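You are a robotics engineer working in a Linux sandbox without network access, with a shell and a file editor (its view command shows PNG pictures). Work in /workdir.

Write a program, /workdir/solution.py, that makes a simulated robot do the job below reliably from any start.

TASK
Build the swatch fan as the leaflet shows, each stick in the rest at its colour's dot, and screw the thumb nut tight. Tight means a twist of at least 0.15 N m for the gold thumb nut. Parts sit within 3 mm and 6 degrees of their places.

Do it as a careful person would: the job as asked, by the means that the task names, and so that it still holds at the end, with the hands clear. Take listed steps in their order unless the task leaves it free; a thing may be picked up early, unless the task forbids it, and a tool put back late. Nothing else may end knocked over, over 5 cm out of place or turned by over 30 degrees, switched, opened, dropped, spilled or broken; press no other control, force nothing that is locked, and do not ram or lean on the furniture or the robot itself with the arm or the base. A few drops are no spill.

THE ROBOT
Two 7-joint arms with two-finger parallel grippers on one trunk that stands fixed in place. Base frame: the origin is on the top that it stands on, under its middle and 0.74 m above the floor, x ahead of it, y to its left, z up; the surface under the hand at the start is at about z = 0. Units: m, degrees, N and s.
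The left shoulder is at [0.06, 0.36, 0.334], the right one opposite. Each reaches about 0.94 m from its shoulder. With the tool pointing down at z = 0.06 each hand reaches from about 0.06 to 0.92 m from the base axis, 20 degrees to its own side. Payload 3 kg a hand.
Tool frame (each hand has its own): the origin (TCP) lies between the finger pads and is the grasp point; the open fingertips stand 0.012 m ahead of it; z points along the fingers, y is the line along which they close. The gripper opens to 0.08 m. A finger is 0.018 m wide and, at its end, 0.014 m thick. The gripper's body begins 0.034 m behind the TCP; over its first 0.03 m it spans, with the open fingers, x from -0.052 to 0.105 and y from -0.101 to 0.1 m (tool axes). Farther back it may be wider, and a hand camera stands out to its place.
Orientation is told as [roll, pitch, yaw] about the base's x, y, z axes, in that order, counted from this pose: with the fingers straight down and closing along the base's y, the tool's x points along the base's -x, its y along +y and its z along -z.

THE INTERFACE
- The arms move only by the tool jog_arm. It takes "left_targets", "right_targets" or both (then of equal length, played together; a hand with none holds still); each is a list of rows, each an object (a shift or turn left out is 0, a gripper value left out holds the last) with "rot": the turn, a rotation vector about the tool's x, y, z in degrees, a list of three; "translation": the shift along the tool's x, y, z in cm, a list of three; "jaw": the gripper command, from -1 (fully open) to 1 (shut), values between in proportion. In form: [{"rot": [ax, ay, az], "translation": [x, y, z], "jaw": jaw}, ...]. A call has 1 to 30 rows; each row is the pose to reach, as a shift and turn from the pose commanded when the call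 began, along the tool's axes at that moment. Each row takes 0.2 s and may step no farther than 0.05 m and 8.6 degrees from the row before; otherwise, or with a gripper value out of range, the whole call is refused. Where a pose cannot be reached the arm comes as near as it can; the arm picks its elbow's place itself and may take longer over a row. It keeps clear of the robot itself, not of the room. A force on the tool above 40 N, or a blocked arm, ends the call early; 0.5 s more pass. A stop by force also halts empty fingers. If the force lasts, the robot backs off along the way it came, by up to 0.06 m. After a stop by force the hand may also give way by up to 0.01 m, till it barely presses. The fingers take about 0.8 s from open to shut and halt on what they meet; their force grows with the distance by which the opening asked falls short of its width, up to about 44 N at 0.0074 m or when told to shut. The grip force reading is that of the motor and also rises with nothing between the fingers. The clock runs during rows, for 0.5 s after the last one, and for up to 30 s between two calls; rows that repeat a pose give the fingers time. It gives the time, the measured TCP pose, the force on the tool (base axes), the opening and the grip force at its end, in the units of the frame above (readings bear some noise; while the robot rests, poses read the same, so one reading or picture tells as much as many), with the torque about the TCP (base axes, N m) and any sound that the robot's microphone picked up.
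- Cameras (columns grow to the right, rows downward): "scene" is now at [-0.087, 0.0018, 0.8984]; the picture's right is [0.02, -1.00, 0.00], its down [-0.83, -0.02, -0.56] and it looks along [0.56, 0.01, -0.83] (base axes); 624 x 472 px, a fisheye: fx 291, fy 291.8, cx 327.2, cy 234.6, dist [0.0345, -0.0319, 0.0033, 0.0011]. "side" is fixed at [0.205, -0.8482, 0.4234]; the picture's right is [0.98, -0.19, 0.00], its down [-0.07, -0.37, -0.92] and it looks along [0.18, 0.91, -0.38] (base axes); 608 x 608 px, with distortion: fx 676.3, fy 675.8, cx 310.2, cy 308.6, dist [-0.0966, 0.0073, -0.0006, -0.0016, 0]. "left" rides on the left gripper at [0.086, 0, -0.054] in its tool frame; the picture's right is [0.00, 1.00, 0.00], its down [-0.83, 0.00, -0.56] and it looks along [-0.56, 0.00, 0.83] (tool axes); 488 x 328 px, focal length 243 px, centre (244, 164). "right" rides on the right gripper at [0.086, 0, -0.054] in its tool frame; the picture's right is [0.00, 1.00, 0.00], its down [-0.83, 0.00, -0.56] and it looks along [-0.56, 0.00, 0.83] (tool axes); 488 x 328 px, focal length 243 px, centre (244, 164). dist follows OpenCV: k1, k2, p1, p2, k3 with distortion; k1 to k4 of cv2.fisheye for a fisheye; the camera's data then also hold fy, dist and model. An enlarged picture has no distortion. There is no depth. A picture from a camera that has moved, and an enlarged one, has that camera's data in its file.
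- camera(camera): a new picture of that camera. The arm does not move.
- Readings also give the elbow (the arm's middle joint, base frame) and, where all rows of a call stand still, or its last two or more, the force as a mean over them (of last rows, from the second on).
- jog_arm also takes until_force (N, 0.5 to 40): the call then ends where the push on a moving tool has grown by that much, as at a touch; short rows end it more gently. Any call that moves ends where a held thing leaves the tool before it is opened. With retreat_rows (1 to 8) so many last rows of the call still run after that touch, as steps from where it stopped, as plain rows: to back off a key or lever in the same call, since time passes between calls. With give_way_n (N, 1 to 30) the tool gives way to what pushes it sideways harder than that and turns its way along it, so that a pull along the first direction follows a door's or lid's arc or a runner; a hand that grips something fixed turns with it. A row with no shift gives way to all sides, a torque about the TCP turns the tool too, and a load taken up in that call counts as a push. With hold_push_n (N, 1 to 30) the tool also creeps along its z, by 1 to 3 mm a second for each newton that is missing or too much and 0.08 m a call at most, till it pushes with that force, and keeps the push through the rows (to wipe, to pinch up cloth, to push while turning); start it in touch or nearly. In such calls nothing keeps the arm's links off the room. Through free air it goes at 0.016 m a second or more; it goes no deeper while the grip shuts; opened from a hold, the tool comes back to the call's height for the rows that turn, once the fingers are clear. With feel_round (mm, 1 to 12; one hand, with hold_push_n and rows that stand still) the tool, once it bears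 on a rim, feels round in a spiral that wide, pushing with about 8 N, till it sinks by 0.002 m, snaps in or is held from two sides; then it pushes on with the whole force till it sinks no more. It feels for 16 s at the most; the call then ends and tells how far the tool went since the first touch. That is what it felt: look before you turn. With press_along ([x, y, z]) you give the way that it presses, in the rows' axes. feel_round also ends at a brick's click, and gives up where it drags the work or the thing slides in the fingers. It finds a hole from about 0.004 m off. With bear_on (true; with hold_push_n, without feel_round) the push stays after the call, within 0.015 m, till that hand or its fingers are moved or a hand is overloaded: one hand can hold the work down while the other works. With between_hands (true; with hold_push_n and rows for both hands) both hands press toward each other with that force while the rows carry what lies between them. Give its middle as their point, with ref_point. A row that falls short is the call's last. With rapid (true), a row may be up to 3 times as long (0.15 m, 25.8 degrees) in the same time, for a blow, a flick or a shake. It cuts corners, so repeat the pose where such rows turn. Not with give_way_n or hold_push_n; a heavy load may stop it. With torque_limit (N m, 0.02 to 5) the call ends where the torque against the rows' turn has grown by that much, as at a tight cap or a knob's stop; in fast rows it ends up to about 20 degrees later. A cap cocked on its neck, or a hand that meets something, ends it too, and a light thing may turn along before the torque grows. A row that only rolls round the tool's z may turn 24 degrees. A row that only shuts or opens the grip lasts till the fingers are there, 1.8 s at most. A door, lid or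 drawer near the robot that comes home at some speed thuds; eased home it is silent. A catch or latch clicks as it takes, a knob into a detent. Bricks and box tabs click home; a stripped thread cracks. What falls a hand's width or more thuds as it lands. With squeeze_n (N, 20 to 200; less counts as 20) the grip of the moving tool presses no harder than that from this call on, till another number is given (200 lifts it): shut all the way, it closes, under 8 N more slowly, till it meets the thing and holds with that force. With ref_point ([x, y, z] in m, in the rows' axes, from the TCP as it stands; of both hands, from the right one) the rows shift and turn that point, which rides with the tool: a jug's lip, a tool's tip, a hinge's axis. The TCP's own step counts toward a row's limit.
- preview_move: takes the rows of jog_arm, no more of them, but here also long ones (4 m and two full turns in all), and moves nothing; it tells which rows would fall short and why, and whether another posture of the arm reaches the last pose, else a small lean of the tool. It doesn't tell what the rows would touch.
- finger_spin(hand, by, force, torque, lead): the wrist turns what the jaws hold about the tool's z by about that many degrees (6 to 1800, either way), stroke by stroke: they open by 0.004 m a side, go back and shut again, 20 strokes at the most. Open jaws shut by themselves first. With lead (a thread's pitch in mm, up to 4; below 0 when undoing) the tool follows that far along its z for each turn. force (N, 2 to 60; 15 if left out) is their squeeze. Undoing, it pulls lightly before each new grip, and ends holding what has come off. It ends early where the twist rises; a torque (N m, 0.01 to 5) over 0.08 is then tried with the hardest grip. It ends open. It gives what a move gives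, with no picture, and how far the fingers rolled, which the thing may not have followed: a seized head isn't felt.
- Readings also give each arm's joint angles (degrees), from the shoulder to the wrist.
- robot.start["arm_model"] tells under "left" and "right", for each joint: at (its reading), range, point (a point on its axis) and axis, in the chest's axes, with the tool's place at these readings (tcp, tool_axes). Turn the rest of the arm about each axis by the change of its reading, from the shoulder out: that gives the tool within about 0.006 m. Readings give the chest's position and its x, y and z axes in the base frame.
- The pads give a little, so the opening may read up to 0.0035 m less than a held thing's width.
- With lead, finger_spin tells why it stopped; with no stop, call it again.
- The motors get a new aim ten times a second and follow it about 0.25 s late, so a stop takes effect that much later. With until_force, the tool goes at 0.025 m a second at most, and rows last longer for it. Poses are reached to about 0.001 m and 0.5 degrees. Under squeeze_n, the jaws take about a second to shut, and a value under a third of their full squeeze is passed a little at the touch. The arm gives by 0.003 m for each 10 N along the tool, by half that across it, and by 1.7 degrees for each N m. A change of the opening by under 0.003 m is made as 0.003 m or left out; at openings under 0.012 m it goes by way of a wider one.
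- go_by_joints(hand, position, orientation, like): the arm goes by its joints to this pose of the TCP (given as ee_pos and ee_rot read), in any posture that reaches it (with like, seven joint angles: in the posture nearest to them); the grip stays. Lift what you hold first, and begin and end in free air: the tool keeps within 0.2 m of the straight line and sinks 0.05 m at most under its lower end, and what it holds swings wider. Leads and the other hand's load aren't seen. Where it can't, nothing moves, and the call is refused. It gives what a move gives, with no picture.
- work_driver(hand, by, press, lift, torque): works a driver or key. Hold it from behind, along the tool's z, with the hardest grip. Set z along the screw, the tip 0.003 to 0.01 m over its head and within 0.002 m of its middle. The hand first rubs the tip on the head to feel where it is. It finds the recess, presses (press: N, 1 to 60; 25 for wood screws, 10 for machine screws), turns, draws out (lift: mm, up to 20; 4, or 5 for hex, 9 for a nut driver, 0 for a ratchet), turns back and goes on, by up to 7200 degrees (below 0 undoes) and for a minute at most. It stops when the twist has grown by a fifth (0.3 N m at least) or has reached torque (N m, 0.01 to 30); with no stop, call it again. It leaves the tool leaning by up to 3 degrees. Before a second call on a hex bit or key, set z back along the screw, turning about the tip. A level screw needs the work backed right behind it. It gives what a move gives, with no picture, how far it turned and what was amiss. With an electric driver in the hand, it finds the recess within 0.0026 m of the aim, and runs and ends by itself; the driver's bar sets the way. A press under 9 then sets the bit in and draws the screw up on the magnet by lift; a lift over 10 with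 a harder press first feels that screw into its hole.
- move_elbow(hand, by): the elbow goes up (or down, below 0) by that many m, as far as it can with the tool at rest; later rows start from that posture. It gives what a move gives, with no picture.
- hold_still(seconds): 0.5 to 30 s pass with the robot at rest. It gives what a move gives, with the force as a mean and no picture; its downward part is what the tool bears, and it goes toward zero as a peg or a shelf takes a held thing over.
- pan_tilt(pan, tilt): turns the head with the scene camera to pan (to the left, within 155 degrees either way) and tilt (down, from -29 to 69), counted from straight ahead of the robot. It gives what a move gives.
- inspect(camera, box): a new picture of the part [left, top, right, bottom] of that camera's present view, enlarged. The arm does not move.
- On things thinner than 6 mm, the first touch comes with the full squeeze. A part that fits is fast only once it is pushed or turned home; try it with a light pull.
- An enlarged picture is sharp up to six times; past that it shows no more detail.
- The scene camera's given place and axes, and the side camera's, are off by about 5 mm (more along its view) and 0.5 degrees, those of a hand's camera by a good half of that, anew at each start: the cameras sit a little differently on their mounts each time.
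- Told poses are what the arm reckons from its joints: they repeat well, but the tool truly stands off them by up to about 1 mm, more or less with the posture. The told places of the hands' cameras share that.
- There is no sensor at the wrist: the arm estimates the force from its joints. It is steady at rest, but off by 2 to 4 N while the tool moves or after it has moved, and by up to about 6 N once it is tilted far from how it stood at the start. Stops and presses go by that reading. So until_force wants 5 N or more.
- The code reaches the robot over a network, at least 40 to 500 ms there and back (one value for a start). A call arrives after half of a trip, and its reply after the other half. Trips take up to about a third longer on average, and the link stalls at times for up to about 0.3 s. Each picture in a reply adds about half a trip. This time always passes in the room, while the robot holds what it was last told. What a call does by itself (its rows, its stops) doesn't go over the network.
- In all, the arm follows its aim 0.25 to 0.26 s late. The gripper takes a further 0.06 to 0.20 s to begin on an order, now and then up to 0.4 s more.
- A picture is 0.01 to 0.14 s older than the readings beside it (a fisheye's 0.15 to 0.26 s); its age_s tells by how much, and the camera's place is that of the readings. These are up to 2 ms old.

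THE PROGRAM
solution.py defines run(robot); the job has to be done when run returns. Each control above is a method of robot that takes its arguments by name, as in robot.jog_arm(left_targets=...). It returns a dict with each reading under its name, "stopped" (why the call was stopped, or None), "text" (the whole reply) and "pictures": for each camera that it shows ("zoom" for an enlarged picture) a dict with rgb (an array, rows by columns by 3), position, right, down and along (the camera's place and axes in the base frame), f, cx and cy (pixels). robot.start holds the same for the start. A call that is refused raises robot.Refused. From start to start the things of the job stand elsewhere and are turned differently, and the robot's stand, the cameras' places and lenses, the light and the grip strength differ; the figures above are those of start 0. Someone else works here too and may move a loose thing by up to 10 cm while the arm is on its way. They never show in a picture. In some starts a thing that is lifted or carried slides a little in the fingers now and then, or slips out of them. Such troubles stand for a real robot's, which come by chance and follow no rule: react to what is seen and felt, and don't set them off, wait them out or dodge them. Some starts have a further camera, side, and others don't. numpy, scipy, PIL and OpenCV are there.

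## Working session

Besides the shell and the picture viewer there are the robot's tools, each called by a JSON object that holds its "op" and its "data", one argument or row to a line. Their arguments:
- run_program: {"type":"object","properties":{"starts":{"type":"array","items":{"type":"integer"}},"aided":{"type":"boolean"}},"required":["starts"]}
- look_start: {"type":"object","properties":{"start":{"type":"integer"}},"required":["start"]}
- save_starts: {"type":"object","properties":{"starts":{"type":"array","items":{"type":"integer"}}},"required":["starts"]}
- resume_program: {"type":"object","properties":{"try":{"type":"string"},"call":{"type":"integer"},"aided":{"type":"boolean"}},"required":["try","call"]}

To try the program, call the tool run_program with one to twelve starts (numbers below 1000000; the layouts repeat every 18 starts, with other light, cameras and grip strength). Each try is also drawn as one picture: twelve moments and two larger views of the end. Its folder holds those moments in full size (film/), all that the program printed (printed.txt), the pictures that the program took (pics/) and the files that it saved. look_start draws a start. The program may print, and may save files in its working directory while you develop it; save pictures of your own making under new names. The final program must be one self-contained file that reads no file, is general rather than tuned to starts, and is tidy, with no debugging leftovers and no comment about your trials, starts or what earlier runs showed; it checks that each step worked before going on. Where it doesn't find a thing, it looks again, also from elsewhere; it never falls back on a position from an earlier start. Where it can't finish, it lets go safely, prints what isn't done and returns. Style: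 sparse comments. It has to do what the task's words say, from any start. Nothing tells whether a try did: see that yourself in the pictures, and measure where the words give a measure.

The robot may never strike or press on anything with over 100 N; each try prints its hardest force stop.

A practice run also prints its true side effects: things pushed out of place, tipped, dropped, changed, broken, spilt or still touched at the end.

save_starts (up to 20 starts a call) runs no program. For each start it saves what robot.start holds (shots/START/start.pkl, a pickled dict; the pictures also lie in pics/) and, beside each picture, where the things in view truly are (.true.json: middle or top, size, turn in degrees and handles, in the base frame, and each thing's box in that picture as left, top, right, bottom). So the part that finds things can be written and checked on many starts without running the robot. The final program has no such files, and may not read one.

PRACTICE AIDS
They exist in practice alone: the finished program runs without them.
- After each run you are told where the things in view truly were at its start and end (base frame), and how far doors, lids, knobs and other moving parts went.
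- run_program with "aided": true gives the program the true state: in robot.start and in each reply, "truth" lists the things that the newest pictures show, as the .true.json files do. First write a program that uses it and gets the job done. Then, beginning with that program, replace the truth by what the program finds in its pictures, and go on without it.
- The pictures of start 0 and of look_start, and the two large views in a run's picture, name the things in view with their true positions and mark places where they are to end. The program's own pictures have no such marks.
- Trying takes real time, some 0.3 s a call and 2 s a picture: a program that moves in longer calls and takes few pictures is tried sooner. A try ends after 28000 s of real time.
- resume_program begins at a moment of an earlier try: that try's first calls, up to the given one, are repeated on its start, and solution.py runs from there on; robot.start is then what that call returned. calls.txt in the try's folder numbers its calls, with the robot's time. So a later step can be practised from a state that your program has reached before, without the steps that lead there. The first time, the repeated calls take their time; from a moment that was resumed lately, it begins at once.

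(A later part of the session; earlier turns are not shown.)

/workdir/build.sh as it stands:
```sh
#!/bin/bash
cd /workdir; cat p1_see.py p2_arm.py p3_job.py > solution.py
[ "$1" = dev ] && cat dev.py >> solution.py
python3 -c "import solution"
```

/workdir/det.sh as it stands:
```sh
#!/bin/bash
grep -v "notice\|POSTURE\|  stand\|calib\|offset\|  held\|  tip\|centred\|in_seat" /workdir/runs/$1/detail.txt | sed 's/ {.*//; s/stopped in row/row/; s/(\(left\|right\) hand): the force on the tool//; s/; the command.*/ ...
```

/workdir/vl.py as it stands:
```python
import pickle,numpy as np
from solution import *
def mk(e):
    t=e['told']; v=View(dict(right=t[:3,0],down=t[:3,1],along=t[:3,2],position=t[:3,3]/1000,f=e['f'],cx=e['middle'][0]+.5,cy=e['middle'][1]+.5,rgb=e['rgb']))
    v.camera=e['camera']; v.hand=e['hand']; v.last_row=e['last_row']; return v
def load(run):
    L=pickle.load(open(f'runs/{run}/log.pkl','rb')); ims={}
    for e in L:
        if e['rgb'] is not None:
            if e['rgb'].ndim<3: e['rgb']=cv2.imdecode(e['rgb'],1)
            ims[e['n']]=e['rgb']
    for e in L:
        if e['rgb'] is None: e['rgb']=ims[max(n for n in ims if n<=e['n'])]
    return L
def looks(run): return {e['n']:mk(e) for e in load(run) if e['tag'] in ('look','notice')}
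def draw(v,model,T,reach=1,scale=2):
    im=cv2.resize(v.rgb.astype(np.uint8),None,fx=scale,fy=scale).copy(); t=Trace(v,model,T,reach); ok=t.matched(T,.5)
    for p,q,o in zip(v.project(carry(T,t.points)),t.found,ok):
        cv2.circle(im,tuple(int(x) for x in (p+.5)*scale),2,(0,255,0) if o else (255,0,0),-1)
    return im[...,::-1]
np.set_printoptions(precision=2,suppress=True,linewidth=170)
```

View /workdir/a.png

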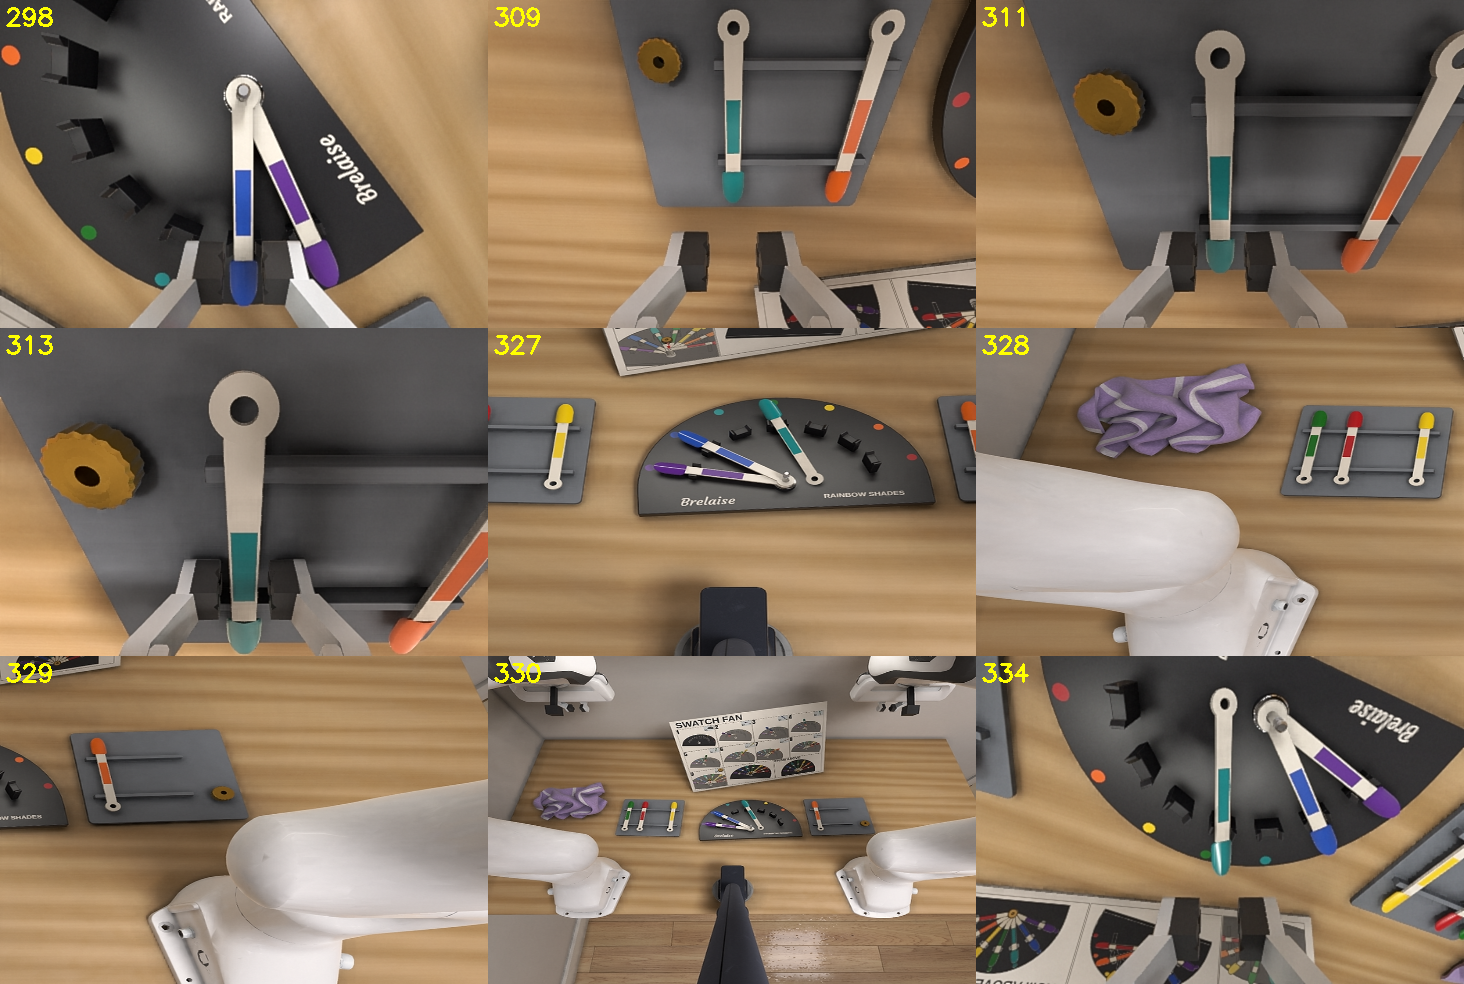

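```bash
cd /workdir; ./build.sh dev
```

```text
(no output)
```

{"op": "run_program", "data": {
  "starts": [108,109,110,111,112,113,114,115,116]
}}

```text
start 108: the program ran to its end; ended at 1063 s after 504 calls; force stops 0; side effects: none; picture: runs/040_start108/film.png
truly, at the start (base frame, m): swatch stand middle [0.297, -0.04, 0.028], turned -92.0 degrees; purple display stick middle [0.35, 0.212, 0.019], turned -103.0 degrees; blue display stick middle [0.299, -0.284, 0.019], turned -92.0 degrees; teal display stick middle [0.297, -0.326, 0.019], turned -92.0 degrees; green display stick middle [0.368, 0.294, 0.019], turned -103.0 degrees; yellow display stick middle [0.341, 0.171, 0.019], turned -103.0 degrees; orange display stick middle [0.301, -0.242, 0.019], turned -92.0 degrees; red display stick middle [0.359, 0.253, 0.019], turned -103.0 degrees; gold thumb nut middle [0.291, -0.368, 0.015], turned 88.0 degrees; swatch fan leaflet middle [0.537, -0.158, 0.133], turned -83.0 degrees; parts board middle [0.299, -0.305, 0.009], turned -92.0 degrees; parts board middle [0.355, 0.232, 0.009], turned -103.0 degrees
truly, at the end (base frame, m): swatch stand middle [0.296, -0.038, 0.028], turned -92.0 degrees; purple display stick middle [0.261, 0.02, 0.026], turned -17.0 degrees; blue display stick middle [0.284, 0.007, 0.029], turned -42.0 degrees; teal display stick middle [0.297, -0.013, 0.032], turned -67.0 degrees; green display stick middle [0.303, -0.038, 0.035], turned -92.0 degrees; yellow display stick middle [0.297, -0.063, 0.038], turned -117.0 degrees; orange display stick middle [0.28, -0.083, 0.041], turned -142.0 degrees; red display stick middle [0.256, -0.095, 0.044], turned -167.0 degrees; gold thumb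 nut middle [0.243, -0.037, 0.052], turned -21.0 degrees; swatch fan leaflet middle [0.537, -0.158, 0.133], turned -83.0 degrees; purple towel middle [0.368, 0.464, 0.023], its own corners [[0.29, 0.528, 0.003], [0.362, 0.411, 0.002], [0.479, 0.407, 0.003], [0.334, 0.546, 0.011]], 25% lying open; parts board middle [0.355, 0.232, 0.009], turned -103.0 degrees; parts board middle [0.299, -0.305, 0.009], turned -92.0 degrees
nut: the nut is not seen in the fingers
nut: the left hand did not get to its goal
The fan is built and the nut is tight.
END t 1063.1 calls 504

start 109: the program ran to its end; ended at 649 s after 429 calls; force stops 0; side effects: none; picture: runs/040_start109/film.png
truly, at the start (base frame, m): swatch stand middle [0.246, 0.078, 0.028], turned 4.0 degrees; purple display stick middle [0.303, 0.289, 0.019], turned -101.0 degrees; blue display stick middle [0.29, -0.189, 0.019], turned -87.0 degrees; teal display stick middle [0.293, -0.231, 0.019], turned -87.0 degrees; green display stick middle [0.319, 0.371, 0.019], turned -101.0 degrees; yellow display stick middle [0.295, 0.247, 0.019], turned -101.0 degrees; orange display stick middle [0.288, -0.147, 0.019], turned -87.0 degrees; red display stick middle [0.311, 0.33, 0.019], turned -101.0 degrees; gold thumb nut middle [0.291, -0.273, 0.015], turned 93.0 degrees; swatch fan leaflet middle [0.565, 0.079, 0.133], turned -89.0 degrees; parts board middle [0.292, -0.21, 0.009], turned -87.0 degrees; parts board middle [0.308, 0.309, 0.009], turned -101.0 degrees
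truly, at the end (base frame, m): swatch stand middle [0.245, 0.078, 0.028], turned 4.0 degrees; purple display stick middle [0.191, 0.035, 0.026], turned 80.0 degrees; blue display stick middle [0.201, 0.059, 0.029], turned 54.0 degrees; teal display stick middle [0.22, 0.076, 0.032], turned 30.0 degrees; green display stick middle [0.244, 0.084, 0.035], turned 5.0 degrees; yellow display stick middle [0.27, 0.081, 0.038], turned -21.0 degrees; orange display stick middle [0.291, 0.066, 0.041], turned -46.0 degrees; red display stick middle [0.305, 0.044, 0.044], turned -71.0 degrees; gold thumb nut middle [0.249, 0.025, 0.052], turned -110.0 degrees; swatch fan leaflet middle [0.565, 0.079, 0.133], turned -89.0 degrees; parts board middle [0.308, 0.309, 0.009], turned -101.0 degrees; purple towel middle [0.368, 0.564, 0.023], its own corners [[0.29, 0.628, 0.003], [0.362, 0.511, 0.002], [0.479, 0.507, 0.003], [0.334, 0.646, 0.011]], 25% lying open
The fan is built and the nut is tight.
END t 649.3 calls 429

start 110: the program ran to its end; ended at 655 s after 428 calls; force stops 0; side effects: none; picture: runs/040_start110/film.png
truly, at the start (base frame, m): swatch stand middle [0.237, -0.049, 0.028], turned 158.0 degrees; purple display stick middle [0.297, 0.199, 0.019], turned -90.0 degrees; blue display stick middle [0.309, -0.289, 0.019], turned -90.0 degrees; teal display stick middle [0.309, -0.331, 0.019], turned -90.0 degrees; green display stick middle [0.297, 0.283, 0.019], turned -90.0 degrees; yellow display stick middle [0.298, 0.157, 0.019], turned -90.0 degrees; orange display stick middle [0.309, -0.247, 0.019], turned -90.0 degrees; red display stick middle [0.297, 0.241, 0.019], turned -90.0 degrees; gold thumb nut middle [0.305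, -0.373, 0.015], turned 90.0 degrees; swatch fan leaflet middle [0.53, 0.014, 0.133], turned -86.0 degrees; parts board middle [0.31, -0.31, 0.009], turned -90.0 degrees
truly, at the end (base frame, m): swatch stand middle [0.237, -0.048, 0.028], turned 158.0 degrees; purple display stick middle [0.304, -0.035, 0.026], turned -127.0 degrees; blue display stick middle [0.286, -0.052, 0.029], turned -152.0 degrees; teal display stick middle [0.261, -0.058, 0.032], turned -177.0 degrees; green display stick middle [0.235, -0.055, 0.035], turned 158.0 degrees; yellow display stick middle [0.213, -0.04, 0.038], turned 132.0 degrees; orange display stick middle [0.201, -0.018, 0.041], turned 108.0 degrees; red display stick middle [0.198, 0.008, 0.044], turned 83.0 degrees; gold thumb nut middle [0.257, 0.001, 0.052], turned 72.0 degrees; purple towel middle [0.368, 0.464, 0.023], its own corners [[0.29, 0.528, 0.003], [0.362, 0.411, 0.002], [0.479, 0.407, 0.003], [0.334, 0.546, 0.011]], 25% lying open; parts board middle [0.31, -0.31, 0.009], turned -90.0 degrees; swatch fan leaflet middle [0.53, 0.014, 0.133], turned -86.0 degrees; parts board middle [0.298, 0.22, 0.009], turned -90.0 degrees
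The fan is built and the nut is tight.
END t 654.7 calls 428

start 111: the program ran to its end; ended at 717 s after 418 calls; force stops 0; side effects: none; picture: runs/040_start111/film.png
truly, at the start (base frame, m): swatch stand middle [0.316, -0.042, 0.028], turned -84.0 degrees; purple display stick middle [0.324, 0.211, 0.019], turned -93.0 degrees; blue display stick middle [0.285, -0.303, 0.019], turned -89.0 degrees; teal display stick middle [0.286, -0.345, 0.019], turned -89.0 degrees; green display stick middle [0.328, 0.295, 0.019], turned -93.0 degrees; yellow display stick middle [0.322, 0.169, 0.019], turned -93.0 degrees; orange display stick middle [0.285, -0.261, 0.019], turned -89.0 degrees; red display stick middle [0.326, 0.253, 0.019], turned -93.0 degrees; gold thumb nut middle [0.275, -0.381, 0.015], turned 102.0 degrees; swatch fan leaflet middle [0.562, -0.161, 0.133], turned -86.0 degrees; parts board middle [0.326, 0.232, 0.009], turned -93.0 degrees; parts board middle [0.287, -0.324, 0.009], turned -89.0 degrees
truly, at the end (base frame, m): swatch stand middle [0.315, -0.041, 0.028], turned -84.0 degrees; purple display stick middle [0.272, 0.012, 0.026], turned -9.0 degrees; blue display stick middle [0.296, 0.003, 0.029], turned -34.0 degrees; teal display stick middle [0.314, -0.016, 0.032], turned -59.0 degrees; green display stick middle [0.321, -0.041, 0.035], turned -85.0 degrees; yellow display stick middle [0.319, -0.066, 0.038], turned -109.0 degrees; orange display stick middle [0.305, -0.089, 0.041], turned -135.0 degrees; red display stick middle [0.283, -0.103, 0.044], turned -160.0 degrees; gold thumb nut middle [0.263, -0.047, 0.052], turned -47.0 degrees; swatch fan leaflet middle [0.562, -0.161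, 0.133], turned -86.0 degrees; purple towel middle [0.368, 0.464, 0.023], its own corners [[0.29, 0.528, 0.003], [0.362, 0.411, 0.002], [0.479, 0.407, 0.003], [0.334, 0.546, 0.011]], 25% lying open; parts board middle [0.326, 0.232, 0.009], turned -93.0 degrees; parts board middle [0.287, -0.324, 0.009], turned -89.0 degrees
nut: the nut is not seen on the post
The fan is built and the nut is tight.
END t 717.0 calls 418

start 112: the program ran to its end; ended at 706 s after 428 calls; force stops 0; side effects: none; picture: runs/040_start112/film.png
truly, at the start (base frame, m): swatch stand middle [0.334, -0.05, 0.028], turned -84.0 degrees; purple display stick middle [0.294, 0.216, 0.019], turned -86.0 degrees; blue display stick middle [0.308, -0.295, 0.019], turned -92.0 degrees; teal display stick middle [0.306, -0.337, 0.019], turned -92.0 degrees; green display stick middle [0.288, 0.3, 0.019], turned -86.0 degrees; yellow display stick middle [0.297, 0.174, 0.019], turned -86.0 degrees; orange display stick middle [0.31, -0.253, 0.019], turned -92.0 degrees; red display stick middle [0.291, 0.258, 0.019], turned -86.0 degrees; gold thumb nut middle [0.3, -0.379, 0.015], turned 88.0 degrees; swatch fan leaflet middle [0.573, -0.032, 0.133], turned -89.0 degrees; parts board middle [0.308, -0.316, 0.009], turned -92.0 degrees
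truly, at the end (base frame, m): swatch stand middle [0.333, -0.049, 0.028], turned -84.0 degrees; purple display stick middle [0.289, 0.004, 0.026], turned -8.0 degrees; blue display stick middle [0.313, -0.005, 0.029], turned -34.0 degrees; teal display stick middle [0.331, -0.023, 0.032], turned -58.0 degrees; green display stick middle [0.339, -0.048, 0.035], turned -84.0 degrees; yellow display stick middle [0.336, -0.074, 0.038], turned -109.0 degrees; orange display stick middle [0.323, -0.096, 0.041], turned -134.0 degrees; red display stick middle [0.301, -0.11, 0.044], turned -159.0 degrees; gold thumb nut middle [0.28, -0.055, 0.052], turned 122.0 degrees; purple towel middle [0.368, 0.464, 0.023], its own corners [[0.29, 0.528, 0.003], [0.362, 0.411, 0.002], [0.479, 0.407, 0.003], [0.334, 0.546, 0.011]], 25% lying open; swatch fan leaflet middle [0.573, -0.032, 0.133], turned -89.0 degrees; parts board middle [0.308, -0.316, 0.009], turned -92.0 degrees; parts board middle [0.294, 0.237, 0.009], turned -86.0 degrees
nut: the nut is not seen on the post
The fan is built and the nut is tight.
END t 705.6 calls 428

start 113: the program ran to its end; ended at 760 s after 489 calls; force stops 0; side effects: none; picture: runs/040_start113/film.png
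truly, at the start (base frame, m): swatch stand middle [0.322, 0.115, 0.028], turned -93.0 degrees; purple display stick middle [0.339, 0.358, 0.019], turned -91.0 degrees; blue display stick middle [0.299, -0.132, 0.019], turned -89.0 degrees; teal display stick middle [0.299, -0.174, 0.019], turned -89.0 degrees; green display stick middle [0.341, 0.442, 0.019], turned -91.0 degrees; yellow display stick middle [0.338, 0.316, 0.019], turned -91.0 degrees; orange display stick middle [0.299, -0.09, 0.019], turned -89.0 degrees; red display stick middle [0.34, 0.4, 0.019], turned -91.0 degrees; gold thumb nut middle [0.296, -0.216, 0.015], turned 91.0 degrees; swatch fan leaflet middle [0.546, 0.028, 0.133], turned -93.0 degrees; parts board middle [0.34, 0.379, 0.009], turned -91.0 degrees; parts board middle [0.3, -0.153, 0.009], turned -89.0 degrees; purple towel middle [0.368, 0.614, 0.023], its own corners [[0.29, 0.678, 0.003], [0.362, 0.561, 0.002], [0.479, 0.557, 0.003], [0.334, 0.696, 0.011]], 25% lying open
truly, at the end (base frame, m): swatch stand middle [0.321, 0.118, 0.028], turned -93.0 degrees; purple display stick middle [0.286, 0.178, 0.026], turned -18.0 degrees; blue display stick middle [0.308, 0.165, 0.029], turned -43.0 degrees; teal display stick middle [0.323, 0.143, 0.032], turned -68.0 degrees; green display stick middle [0.327, 0.118, 0.035], turned -93.0 degrees; yellow display stick middle [0.321, 0.093, 0.038], turned -118.0 degrees; orange display stick middle [0.303, 0.073, 0.041], turned -143.0 degrees; red display stick middle [0.28, 0.063, 0.044], turned -169.0 degrees; gold thumb nut middle [0.268, 0.121, 0.052], turned 63.0 degrees; parts board middle [0.34, 0.379, 0.009], turned -91.0 degrees; swatch fan leaflet middle [0.546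, 0.028, 0.133], turned -93.0 degrees; purple towel middle [0.368, 0.614, 0.023], its own corners [[0.29, 0.678, 0.003], [0.362, 0.561, 0.002], [0.479, 0.557, 0.003], [0.334, 0.696, 0.011]], 25% lying open
nut: the nut is not seen on the post
nut: the nut is not seen on the post
nut: the nut is not seen on the post
nut: the nut is not seen on the post
nut: the nut is not seen on the post
The fan is built and the nut is tight.
END t 759.5 calls 489

start 114: the program ran to its end; ended at 682 s after 451 calls; force stops 0; side effects: none; picture: runs/040_start114/film.png
truly, at the start (base frame, m): swatch stand middle [0.186, -0.002, 0.028], turned -94.0 degrees; purple display stick middle [0.249, 0.24, 0.019], turned -95.0 degrees; blue display stick middle [0.275, -0.243, 0.019], turned -94.0 degrees; teal display stick middle [0.272, -0.285, 0.019], turned -94.0 degrees; green display stick middle [0.257, 0.324, 0.019], turned -95.0 degrees; yellow display stick middle [0.245, 0.198, 0.019], turned -95.0 degrees; orange display stick middle [0.278, -0.201, 0.019], turned -94.0 degrees; red display stick middle [0.253, 0.282, 0.019], turned -95.0 degrees; gold thumb nut middle [0.265, -0.326, 0.015], turned 86.0 degrees; swatch fan leaflet middle [0.527, 0.003, 0.133], turned -91.0 degrees; parts board middle [0.274, -0.264, 0.009], turned -94.0 degrees
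truly, at the end (base frame, m): swatch stand middle [0.185, 0.0, 0.028], turned -94.0 degrees; purple display stick middle [0.152, 0.06, 0.026], turned -19.0 degrees; blue display stick middle [0.173, 0.046, 0.029], turned -44.0 degrees; teal display stick middle [0.188, 0.025, 0.032], turned -69.0 degrees; green display stick middle [0.192, 0.0, 0.035], turned -94.0 degrees; yellow display stick middle [0.185, -0.025, 0.038], turned -119.0 degrees; orange display stick middle [0.167, -0.045, 0.041], turned -145.0 degrees; red display stick middle [0.143, -0.055, 0.044], turned -170.0 degrees; gold thumb nut middle [0.132, 0.004, 0.052], turned 91.0 degrees; purple towel middle [0.318, 0.514, 0.023], its own corners [[0.24, 0.578, 0.003], [0.312, 0.461, 0.002], [0.429, 0.457, 0.003], [0.283, 0.596, 0.011]], 25% lying open; swatch fan leaflet middle [0.527, 0.003, 0.133], turned -91.0 degrees; parts board middle [0.274, -0.264, 0.009], turned -94.0 degrees
nut: the left arm did not get to its goal
The fan is built and the nut is tight.
END t 681.8 calls 451

start 115: the program ran to its end; ended at 810 s after 457 calls; force stops 0; side effects: none; picture: runs/040_start115/film.png
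truly, at the start (base frame, m): swatch stand middle [0.274, 0.102, 0.028], turned 104.0 degrees; purple display stick middle [0.319, 0.348, 0.019], turned -89.0 degrees; blue display stick middle [0.309, -0.139, 0.019], turned -90.0 degrees; teal display stick middle [0.309, -0.181, 0.019], turned -90.0 degrees; green display stick middle [0.317, 0.432, 0.019], turned -89.0 degrees; yellow display stick middle [0.32, 0.307, 0.019], turned -89.0 degrees; orange display stick middle [0.309, -0.097, 0.019], turned -90.0 degrees; red display stick middle [0.318, 0.39, 0.019], turned -89.0 degrees; gold thumb nut middle [0.305, -0.223, 0.015], turned 90.0 degrees; swatch fan leaflet middle [0.598, 0.115, 0.133], turned -83.0 degrees; parts board middle [0.319, 0.37, 0.009], turned -89.0 degrees; purple towel middle [0.368, 0.614, 0.023], its own corners [[0.29, 0.678, 0.003], [0.362, 0.561, 0.002], [0.479, 0.557, 0.003], [0.334, 0.696, 0.011]], 25% lying open
truly, at the end (base frame, m): swatch stand middle [0.274, 0.102, 0.028], turned 105.0 degrees; purple display stick middle [0.325, 0.057, 0.026], turned 180.0 degrees; blue display stick middle [0.3, 0.062, 0.029], turned 154.0 degrees; teal display stick middle [0.279, 0.078, 0.032], turned 129.0 degrees; green display stick middle [0.268, 0.1, 0.035], turned 105.0 degrees; yellow display stick middle [0.267, 0.126, 0.038], turned 80.0 degrees; orange display stick middle [0.276, 0.15, 0.041], turned 54.0 degrees; red display stick middle [0.296, 0.167, 0.044], turned 28.0 degrees; gold thumb nut middle [0.325, 0.115, 0.052], turned 113.0 degrees; swatch fan leaflet middle [0.598, 0.115, 0.133], turned -83.0 degrees; parts board middle [0.319, 0.37, 0.009], turned -89.0 degrees; purple towel middle [0.368, 0.614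, 0.023], its own corners [[0.29, 0.678, 0.003], [0.362, 0.561, 0.002], [0.479, 0.557, 0.003], [0.334, 0.696, 0.011]], 25% lying open
The fan is built and the nut is tight.
END t 809.4 calls 457

start 116: the program ran to its end; ended at 845 s after 425 calls; force stops 0; side effects: none; picture: runs/040_start116/film.png
truly, at the start (base frame, m): swatch stand middle [0.319, 0.066, 0.028], turned -85.0 degrees; purple display stick middle [0.309, 0.299, 0.019], turned -90.0 degrees; blue display stick middle [0.308, -0.203, 0.019], turned -90.0 degrees; teal display stick middle [0.308, -0.245, 0.019], turned -90.0 degrees; green display stick middle [0.309, 0.383, 0.019], turned -90.0 degrees; yellow display stick middle [0.309, 0.257, 0.019], turned -90.0 degrees; orange display stick middle [0.307, -0.161, 0.019], turned -90.0 degrees; red display stick middle [0.309, 0.341, 0.019], turned -90.0 degrees; gold thumb nut middle [0.262, -0.295, 0.015], turned 104.0 degrees; swatch fan leaflet middle [0.58, 0.12, 0.133], turned -77.0 degrees; parts board middle [0.308, -0.224, 0.009], turned -90.0 degrees; parts board middle [0.31, 0.32, 0.009], turned -90.0 degrees; purple towel middle [0.368, 0.564, 0.023], its own corners [[0.29, 0.628, 0.003], [0.362, 0.511, 0.002], [0.479, 0.507, 0.003], [0.333, 0.646, 0.011]], 25% lying open
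truly, at the end (base frame, m): swatch stand middle [0.318, 0.067, 0.028], turned -85.0 degrees; purple display stick middle [0.275, 0.121, 0.026], turned -10.0 degrees; blue display stick middle [0.299, 0.111, 0.029], turned -35.0 degrees; teal display stick middle [0.316, 0.092, 0.032], turned -60.0 degrees; green display stick middle [0.325, 0.068, 0.035], turned -85.0 degrees; yellow display stick middle [0.322, 0.042, 0.038], turned -110.0 degrees; orange display stick middle [0.308, 0.021, 0.041], turned -135.0 degrees; red display stick middle [0.285, 0.006, 0.044], turned -161.0 degrees; gold thumb nut middle [0.266, 0.062, 0.052], turned 145.0 degrees; swatch fan leaflet middle [0.58, 0.12, 0.133], turned -77.0 degrees; parts board middle [0.31, 0.32, 0.009], turned -90.0 degrees; purple towel middle [0.368, 0.564, 0.023], its own corners [[0.29, 0.628, 0.003], [0.362, 0.511, 0.002], [0.479, 0.507, 0.003], [0.333, 0.646, 0.011]], 25% lying open; parts board middle [0.308, -0.224, 0.009], turned -90.0 degrees
The fan is built and the nut is tight.
END t 844.2 calls 425
```

```bash
cd /workdir; for s in 108 111 112 113 114; do echo "=== $s"; sed -n '/CHOOSE nut/,$p' runs/040_start$s/detail.txt | sed 's/ {.*//' | awk '/^   twist/{printf "%s ",$3; c=1; next}{if(c)print ""; c=0; print}' | grep -v "notice\|   stand" | cut -c1-210 | head -90; done
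```

```text
=== 108
CHOOSE nut left 120
-0.01 
   nut 267 [ 291.13 -366.89   19.89] in hand [  5.58   2.51 -94.48]
   nut 269 [ 291.79 -367.51   21.28] in hand [ -0.63   0.05 -24.15]
   nut 271 [ 291.68 -367.1    21.39] in hand [ 0.35 -0.02 -0.87]
   pinch 273 24.0 43.5
   held nut 274 [-0.35 -0.15 -0.38] [  47.74 -331.02   61.8 ]
  # 275 jog_arm left 515.7 [0.2919, -0.368, 0.115] [-0.1, -0.1, 120.1]  F [0.4, 0.3, 0.5] 0.0 33.9 stopped in row 4 (left hand): the held thing left the tool; the commanded pose is now the measured one
nut: the nut is not seen in the fingers
   strokes left 2.0 (np.float64(-18.994263529366535), 200)
   strokes right 2.0 (np.float64(214.06445035473592), 200)
CHOOSE strokes left
-0.02 
   nut on post 291 None
  # POSTURE 293 left [ 38.  -3.  20. 143.  -7.  40. -46.] [ 25.  -3.  32. 143.  -5.  41. -47.]
CHOOSE nut left 180
0.02 
   nut 309 [ 289.18 -366.99   18.07] in hand [  8.25  -4.28 -97.2 ]
   nut 311 [ 291.36 -367.05   21.59] in hand [ -2.14  -0.22 -22.69]
   nut 313 [ 290.4  -367.1    20.96] in hand [ 0.94 -0.35 -1.54]
  # 315 jog_arm left 608.8 [0.2908, -0.3672, 0.0623] [0.0, 0.0, -180.0]  F [-0.7, 0.9, 0.0] 0.0 33.6 stopped in row 8 (left hand): the held thing left the tool; the commanded pose is now the measured one
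nut: the left hand did not get to its goal
   strokes left 2.0 (np.float64(-19.04987976050691), 200)
   strokes right 2.0 (np.float64(214.18834779676496), 200)
CHOOSE strokes right
0.0 
   nut on post 333 None
CHOOSE nut left 210
0.0 
   nut 350 [ 288.39 -367.99   17.26] in hand [  6.28  -6.39 -97.35]
   nut 352 [ 290.79 -366.93   21.43] in hand [ -2.47   0.42 -21.88]
   nut 354 [ 291.39 -366.58   21.92] in hand [-0.93 -0.38 -0.61]
   pinch 356 23.5 44.2
CHOOSE nut place 1
   strokes left 2.0 (np.float64(-19.017609488845068), 200)
   strokes right 2.0 (np.float64(214.17752201403036), 200)
CHOOSE strokes left
-0.02 
   nut on post 373 None
CHOOSE nut left 220
0.01 
   nut 379 [ 294.93 -243.42   18.2 ] in hand [  2.02   0.11 -97.01]
   nut 381 [ 296.28 -242.3    21.2 ] in hand [ -1.69  -0.5  -23.05]
   nut 383 [ 296.33 -242.49   21.37] in hand [ 0.1  -0.23 -0.46]
   pinch 385 24.0 43.8
   held nut 386 [-0.54 -0.21 -0.06] [  51.26 -204.29   61.85]
   held nut 392 [-0.35 -0.24 -0.21] [14.52 -0.22 82.45]
   tip 393 [-1.2 -0.1  0. ] 0.53
   held nut 396 [-0.41 -0.24 -0.17] [ 0.15 -0.06 74.97]
   centred 396 True
  # 397 jog_arm left 798.9 [0.2437, -0.0368, 0.065] [-0.1, 0.2, -0.2]  F [-2.0, 1.1, 0.5] 0.024 44.2 stopped in row 16 (left hand): the force on the tool changed by as much as was asked; the commanded pose now 
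   held nut 398 [ 0.3  -0.18 -0.77] [ 0.64  0.32 64.14]
-0.07 
   strokes left 2.0 (np.float64(-19.099071968055313), 200)
   strokes right 2.0 (np.float64(214.26590055031397), 200)
CHOOSE strokes right
-0.04 
   nut on post 413 [-0.03 -0.16 63.92]
0.01 
   nut on post 420 [ 0.69  0.64 64.16]
-0.02 
   nut on post 426 [ 0.67  0.66 63.47]
0.01 
   nut on post 432 [ 0.79  0.78 63.03]
-0.02 
   nut on post 438 [ 0.58  0.82 62.68]
0.02 
   nut on post 444 [ 0.4   0.82 61.8 ]
-0.02 
   nut on post 450 [ 0.38  1.   61.59]
-0.02 
   nut on post 456 [ 0.73  0.63 60.83]
-0.01 
   nut on post 462 [ 0.49  0.82 60.47]
-0.03 
   nut on post 468 [ 0.14  0.89 59.83]
-0.02 
   nut on post 474 [ 0.48  0.85 59.4 ]
  # 477 jog_arm right 1009.6 [0.2433, -0.0359, 0.0596] [0.0, -0.1, 25.8]  F [-0.8, 0.2, -0.5] 0.0236 34.3 stopped in row 25 (right hand): the torque grew by the amount asked; the commanded pose is now the measu
-0.1 
   nut on post 480 [ 0.19  0.88 58.81]
0.18 
   nut on post 486 [ 0.24  0.82 58.88]
-0.06 0.25 
   nut on post 497 [ 0.49  0.42 58.83]
The fan is built and the nut is tight.
END t 1063.1 calls 504
=== 111
CHOOSE nut left 120
-0.01 
  # 274 go_by_joints REFUSED it found no way there; nothing moved
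   nut 277 [ 275.07 -381.     21.67] in hand [  2.99   4.16 -93.51]
   nut 279 [ 275.01 -380.72   21.2 ] in hand [ -0.03   0.05 -26.88]
   nut 281 [ 275.43 -381.36   21.73] in hand [-0.97  0.02 -0.34]
   pinch 283 23.5 37.6
   held nut 284 [-1.24 -0.26 -0.25] [  13.17 -333.96   61.96]
  # 286 go_by_joints REFUSED it found no way there; nothing moved
   held nut 292 [-1.31 -0.26 -0.23] [14.16  0.24 82.89]
   tip 293 [-1.  0.  0.] 0.55
   held nut 296 [-1.36 -0.25 -0.2 ] [ 0.01  0.24 74.91]
   centred 296 True
   held nut 298 [-0.86 -0.25 -0.56] [ 0.03  0.48 64.4 ]
-0.01 
   strokes left 2.0 (np.float64(-17.63565268915579), 200)
   strokes right 2.0 (np.float64(211.0047703939771), 200)
CHOOSE strokes left
0.0 
   nut on post 307 None
nut: the nut is not seen on the post
   strokes left 2.0 (np.float64(-17.536234171507502), 200)
   strokes right 2.0 (np.float64(211.17557904345554), 200)
CHOOSE strokes right
-0.02 
   nut on post 322 [-0.2  -0.1  64.04]
-0.08 
   nut on post 329 [ 0.68  0.79 64.27]
-0.01 
   nut on post 335 [ 0.66  0.69 64.11]
-0.01 
   nut on post 341 [ 0.6   0.54 63.33]
-0.02 
   nut on post 347 [ 0.49  0.99 62.88]
0.0 
   nut on post 353 [ 0.62  0.74 62.29]
-0.02 
   nut on post 359 [ 0.46  0.67 61.67]
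-0.02 
   nut on post 365 [ 0.61  0.45 61.3 ]
-0.01 
   nut on post 371 [ 0.53  0.63 60.78]
0.02 
   nut on post 377 [ 0.26  0.56 60.01]
-0.01 
   nut on post 383 [ 0.31  0.55 59.2 ]
  # 386 jog_arm right 665.3 [0.2621, -0.047, 0.0599] [0.1, -0.1, 27.7]  F [1.9, 2.2, -1.1] 0.024 38.5 stopped in row 24 (right hand): the torque grew by the amount asked; the commanded pose is now the measured 
-0.13 
   nut on post 389 [ 0.21  0.87 58.85]
0.07 0.36 
   nut on post 400 [ 0.29  0.92 58.98]
0.13 0.2 
   nut on post 411 [ 0.43  0.69 58.98]
The fan is built and the nut is tight.
END t 717.0 calls 418
=== 112
CHOOSE nut left 300
0.0 
   nut 280 [ 301.46 -379.03   20.48] in hand [ -2.69   4.77 -94.39]
   nut 282 [ 300.87 -378.34   22.07] in hand [ -1.06  -0.4  -24.73]
   nut 284 [ 301.36 -379.28   21.66] in hand [ 0.86  0.2  -1.81]
   pinch 286 24.2 32.6
   held nut 287 [ 0.94 -0.51 -1.84] [  19.07 -323.99   60.79]
   held nut 294 [ 0.91 -0.51 -1.83] [13.88  0.4  82.67]
   tip 295 [-0.8 -0.2  0. ] 0.5
   held nut 298 [ 0.82 -0.51 -1.77] [-0.44 -0.15 75.28]
   held nut 301 [ 0.85 -0.51 -1.79] [ 0.09 -0.25 75.06]
   centred 301 True
  # 302 jog_arm left 440.2 [0.2807, -0.0551, 0.0659] [-0.1, 0.0, -0.2]  F [-0.2, -0.6, 1.3] 0.0242 32.5 stopped in row 17 (left hand): the force on the tool changed by as much as was asked; the commanded pose n
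   held nut 303 [ 1.26 -0.5  -1.82] [ 0.92  0.27 64.15]
-0.02 
   strokes left 2.0 (np.float64(-15.939347557123966), 200)
   strokes right 2.0 (np.float64(208.150274979192), 200)
CHOOSE strokes left
0.0 
   nut on post 312 None
nut: the nut is not seen on the post
   strokes left 2.0 (np.float64(-16.00274291643028), 200)
   strokes right 2.0 (np.float64(208.00120916763876), 200)
CHOOSE strokes right
-0.14 
   nut on post 327 [-0.17  0.3  64.22]
-0.02 
   nut on post 334 [ 0.28 -0.46 63.91]
0.0 
   nut on post 340 [ 0.43 -0.29 63.47]
0.04 
   nut on post 346 [ 0.2  -0.63 62.87]
-0.04 
   nut on post 352 [ 0.08 -0.51 62.32]
0.06 
   nut on post 358 [ 0.11 -0.23 61.78]
0.03 
   nut on post 364 [ 0.13 -0.06 61.34]
-0.04 
   nut on post 370 [ 0.37 -0.17 60.89]
0.03 
   nut on post 376 [ 0.35 -0.23 60.08]
0.05 
   nut on post 382 [ 0.24 -0.25 59.55]
-0.08 
   nut on post 388 [ 0.2  -0.36 59.03]
  # 391 jog_arm right 647.6 [0.2812, -0.0543, 0.0595] [0.0, 0.1, 28.1]  F [-0.3, 0.7, 0.2] 0.0236 32.6 stopped in row 23 (right hand): the torque grew by the amount asked; the commanded pose is now the measured
-0.15 
   nut on post 394 [ 0.19 -0.18 58.53]
0.14 -0.1 0.31 
   nut on post 410 [ 0.22 -0.23 58.54]
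0.07 0.32 
   nut on post 421 [ 0.11 -0.   58.59]
The fan is built and the nut is tight.
END t 705.6 calls 428
=== 113
CHOOSE nut left 300
0.0 
   nut 270 [ 295.69 -215.08   22.09] in hand [  2.4    1.2  -92.89]
   nut 272 [ 296.23 -215.79   20.62] in hand [  0.67  -0.13 -27.44]
   nut 274 [ 295.6  -214.35   21.86] in hand [-1.72  0.46  0.52]
   pinch 276 24.2 40.9
   held nut 277 [-1.99  0.27  0.62] [  24.81 -334.58   62.23]
   held nut 283 [-2.18  0.28  0.74] [  6.4  -11.65  82.72]
   tip 284 [0.  0.9 0. ] 0.66
   held nut 287 [-2.25  0.29  0.78] [ 0.17  0.13 75.14]
   centred 287 True
  # 288 jog_arm left 380.3 [0.2694, 0.1194, 0.0643] [0.0, 0.0, -59.9]  F [-2.1, 0.8, 0.1] 0.024 41.2 stopped in row 15 (left hand): the force on the tool changed by as much as was asked; the commanded pose now 
   held nut 289 [-1.58  0.28  0.35] [-0.44  0.15 64.5 ]
0.01 
   strokes left 6.3 (np.float64(11.708014300882311), 200)
   strokes right 2.0 (np.float64(220.36026762400598), 200)
CHOOSE strokes right
0.09 
   nut on post 305 [-0.13  0.07 64.34]
0.01 
   nut on post 312 [ 0.56  0.49 64.2 ]
-0.03 
   nut on post 318 [ 0.16  0.53 63.9 ]
0.03 
   nut on post 324 [ 0.35  0.36 63.03]
0.0 
   nut on post 330 [ 0.3   0.55 62.65]
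0.01 
   nut on post 336 [ 0.6   0.51 62.24]
-0.03 
   nut on post 342 [ 0.52 -0.01 61.54]
0.05 
   nut on post 348 [ 0.76  0.24 61.14]
-0.02 
   nut on post 354 [ 0.58  0.3  60.57]
0.07 
   nut on post 360 [ 0.55  0.3  60.13]
-0.01 
   nut on post 366 [ 0.53 -0.1  59.4 ]
  # 369 jog_arm right 560.4 [0.2691, 0.1208, 0.0598] [0.2, 0.0, 24.0]  F [0.9, 2.6, 0.9] 0.0238 30.2 stopped in row 25 (right hand): the torque grew by the amount asked; the commanded pose is now the measured o
-0.2 
   nut on post 372 [ 0.47  0.26 59.11]
0.35 
   nut on post 378 None
nut: the nut is not seen on the post
   strokes left 6.2 (np.float64(10.942256828605977), 200)
   strokes right 2.0 (np.float64(220.2714516953181), 200)
CHOOSE strokes right
-0.01 
   nut on post 386 [-0.06  0.01 58.42]
  # 390 jog_arm right 595.8 [0.2693, 0.1209, 0.0605] [-0.1, 0.0, -160.9]  F [1.0, 0.9, 1.3] 0.0238 31.0 stopped in row 4 (right hand): the torque grew by the amount asked; the commanded pose is now the measured
-0.13 
   nut on post 393 None
nut: the nut is not seen on the post
   strokes left 6.3 (np.float64(11.728560328767486), 200)
   strokes right 2.0 (np.float64(220.35422034919478), 200)
CHOOSE strokes right
0.01 
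   nut on post 401 [-0.02 -0.07 58.44]
  # 405 jog_arm right 622.3 [0.2689, 0.1205, 0.06] [0.0, -0.1, -166.0]  F [0.5, 2.8, 1.3] 0.024 31.7 stopped in row 5 (right hand): the torque grew by the amount asked; the commanded pose is now the measured on
-0.08 
   nut on post 408 None
nut: the nut is not seen on the post
   strokes left 6.3 (np.float64(11.18706655314125), 200)
   strokes right 2.0 (np.float64(220.39023836777673), 200)
CHOOSE strokes right
-0.01 
   nut on post 416 [-0.11 -0.06 58.22]
  # 420 jog_arm right 648.5 [0.2691, 0.121, 0.0606] [0.0, 0.0, -159.7]  F [-0.8, -0.1, 0.5] 0.0238 30.5 stopped in row 3 (right hand): the torque grew by the amount asked; the commanded pose is now the measured
-0.21 
   nut on post 423 None
nut: the nut is not seen on the post
   strokes left 6.3 (np.float64(11.656029600695987), 200)
   strokes right 2.0 (np.float64(220.3284420870157), 200)
CHOOSE strokes right
-0.03 
   nut on post 431 [ 0.08 -0.36 58.13]
  # 435 jog_arm right 675.0 [0.2685, 0.1209, 0.0606] [0.0, 0.1, -161.8]  F [-0.5, 2.5, 1.7] 0.0238 30.6 stopped in row 4 (right hand): the torque grew by the amount asked; the commanded pose is now the measured
-0.09 
   nut on post 438 [ 0.69  0.45 58.83]
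0.15 0.39 
   nut on post 449 None
nut: the nut is not seen on the post
   strokes left 6.3 (np.float64(11.762430640740675), 200)
   strokes right 2.0 (np.float64(220.33892314114294), 200)
CHOOSE strokes left
-0.03 
   nut on post 464 [-0.05  0.17 58.18]
  # 468 jog_arm left 732.6 [0.2681, 0.1205, 0.0604] [0.1, -0.1, -11.1]  F [-3.8, 1.8, -0.7] 0.0238 31.2 stopped in row 4 (left hand): the torque grew by the amount asked; the commanded pose is now the measured 
-0.1 
=== 114
CHOOSE nut left 330
-0.07 
  # 278 go_by_joints REFUSED it found no way there; nothing moved
  # SHORT 279 left [ 201.23 -209.45  114.8   -53.6    14.08    5.22] [ 196.17 -196.38  115.    -55.8    15.5     5.  ] [ 53.   32.4  25.  107.9 -14.3  59.7  29.1]
  # 280 go_by_joints REFUSED it found no way there; nothing moved
  # SHORT 281 left [ 263. -329.  115.  -30.    0.    0.] [ 196.37 -196.18  115.1   -55.8    15.5     5.  ] [ 53.   32.3  25.  108.  -14.3  59.6  29. ]
nut: the left arm did not get to its goal
CHOOSE nut left 180
0.0 
  # 283 go_by_joints REFUSED it found no way there; nothing moved
  # 285 go_by_joints REFUSED it found no way there; nothing moved
   nut 288 [ 264.77 -325.87   21.89] in hand [ -2.37  -3.12 -92.58]
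   nut 290 [ 264.22 -325.66   20.98] in hand [  0.31  -0.01 -26.4 ]
   nut 292 [ 265.18 -325.61   21.62] in hand [-1.18  0.43  0.07]
   pinch 294 24.2 29.2
   held nut 295 [-1.57 -0.24  0.25] [ 133.63 -328.6    61.82]
  # 297 go_by_joints REFUSED it found no way there; nothing moved
  # SHORT 298 left [ 174.72 -239.3   130.05 -179.17    4.64   -4.63] [ 190.37 -254.78  127.   -179.4     3.8    -3.7 ] [ 39.   40.8  44.9 104.7 -40.4  54.7 -75.4]
   held nut 303 [-1.67 -0.24  0.24] [-12.16  -6.72  83.2 ]
   tip 304 [0.8 0.8 0. ] 0.67
   held nut 307 [-1.67 -0.24  0.25] [ 0.14 -0.23 75.23]
   centred 307 True
  # 308 jog_arm left 435.7 [0.1321, 0.0031, 0.0647] [0.0, 0.1, -150.2]  F [-0.1, -1.4, 1.7] 0.0239 28.8 stopped in row 16 (left hand): the force on the tool changed by as much as was asked; the commanded pose n
   held nut 309 [-1.58 -0.24  0.14] [-0.03  0.11 64.71]
-0.01 
   strokes left 3.7 (np.float64(-122.41361087275382), 110)
   strokes right 4.0 (np.float64(233.32545101314028), 100)
CHOOSE strokes left
0.0 
   nut on post 318 [ 0.13 -0.53 64.04]
0.01 
   nut on post 325 [-0.02  0.43 63.97]
0.01 
   nut on post 331 [ 0.15  0.33 63.87]
0.0 
   nut on post 337 [ 0.26  0.35 63.65]
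-0.02 
   nut on post 343 [ 0.24  0.44 63.33]
-0.02 
   nut on post 349 [ 0.19  0.36 63.06]
0.02 
   nut on post 355 [ 0.28  0.12 62.35]
-0.03 
   nut on post 361 [ 0.23  0.41 62.15]
-0.01 
   nut on post 367 [ 0.25  0.4  62.11]
0.02 
   nut on post 373 [ 0.35  0.51 61.8 ]
0.01 
   nut on post 379 [ 0.07  0.5  61.52]
-0.03 
   nut on post 385 [ 0.29  0.39 61.16]
-0.01 
   nut on post 391 [ 0.12  0.47 60.84]
-0.02 
   nut on post 397 [ 0.07  0.6  60.54]
0.02 
   nut on post 403 [ 0.    0.71 60.27]
0.01 
   nut on post 409 [ 0.54  0.48 59.8 ]
-0.01 
   nut on post 415 [-0.07  0.51 59.43]
-0.02 
   nut on post 421 [ 0.13  0.43 59.33]
-0.03 
   nut on post 427 [ 0.21  0.35 58.88]
-0.02 
   nut on post 433 [ 0.27  0.22 58.68]
0.22 
   nut on post 439 [ 0.17  0.25 58.28]
0.26 
   nut on post 445 [-0.13  0.8  58.25]
The fan is built and the nut is tight.
END t 681.8 calls 451
```

```bash
cd /workdir; cat > an30.py <<'EOF'
from vl import *
ims=[]
for run,ns in (('040_start111',(305,307,322)),('040_start112',(310,312,327)),('040_start113',(372,378,393,408,423,449))):
    L=looks(run)
    for n in ns:
        v=L[n]; im=cv2.resize(v.rgb.astype(np.uint8),(488,328))[...,::-1].copy(); cv2.putText(im,run[-3:]+' '+str(n),(5,25),0,0.8,(0,255,255),2); ims.append(im)
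cv2.imwrite('a.png',np.vstack([np.hstack(ims[i:i+3]) for i in range(0,len(ims),3)]))
EOF
python3 an30.py
```

```text
(no output)
```

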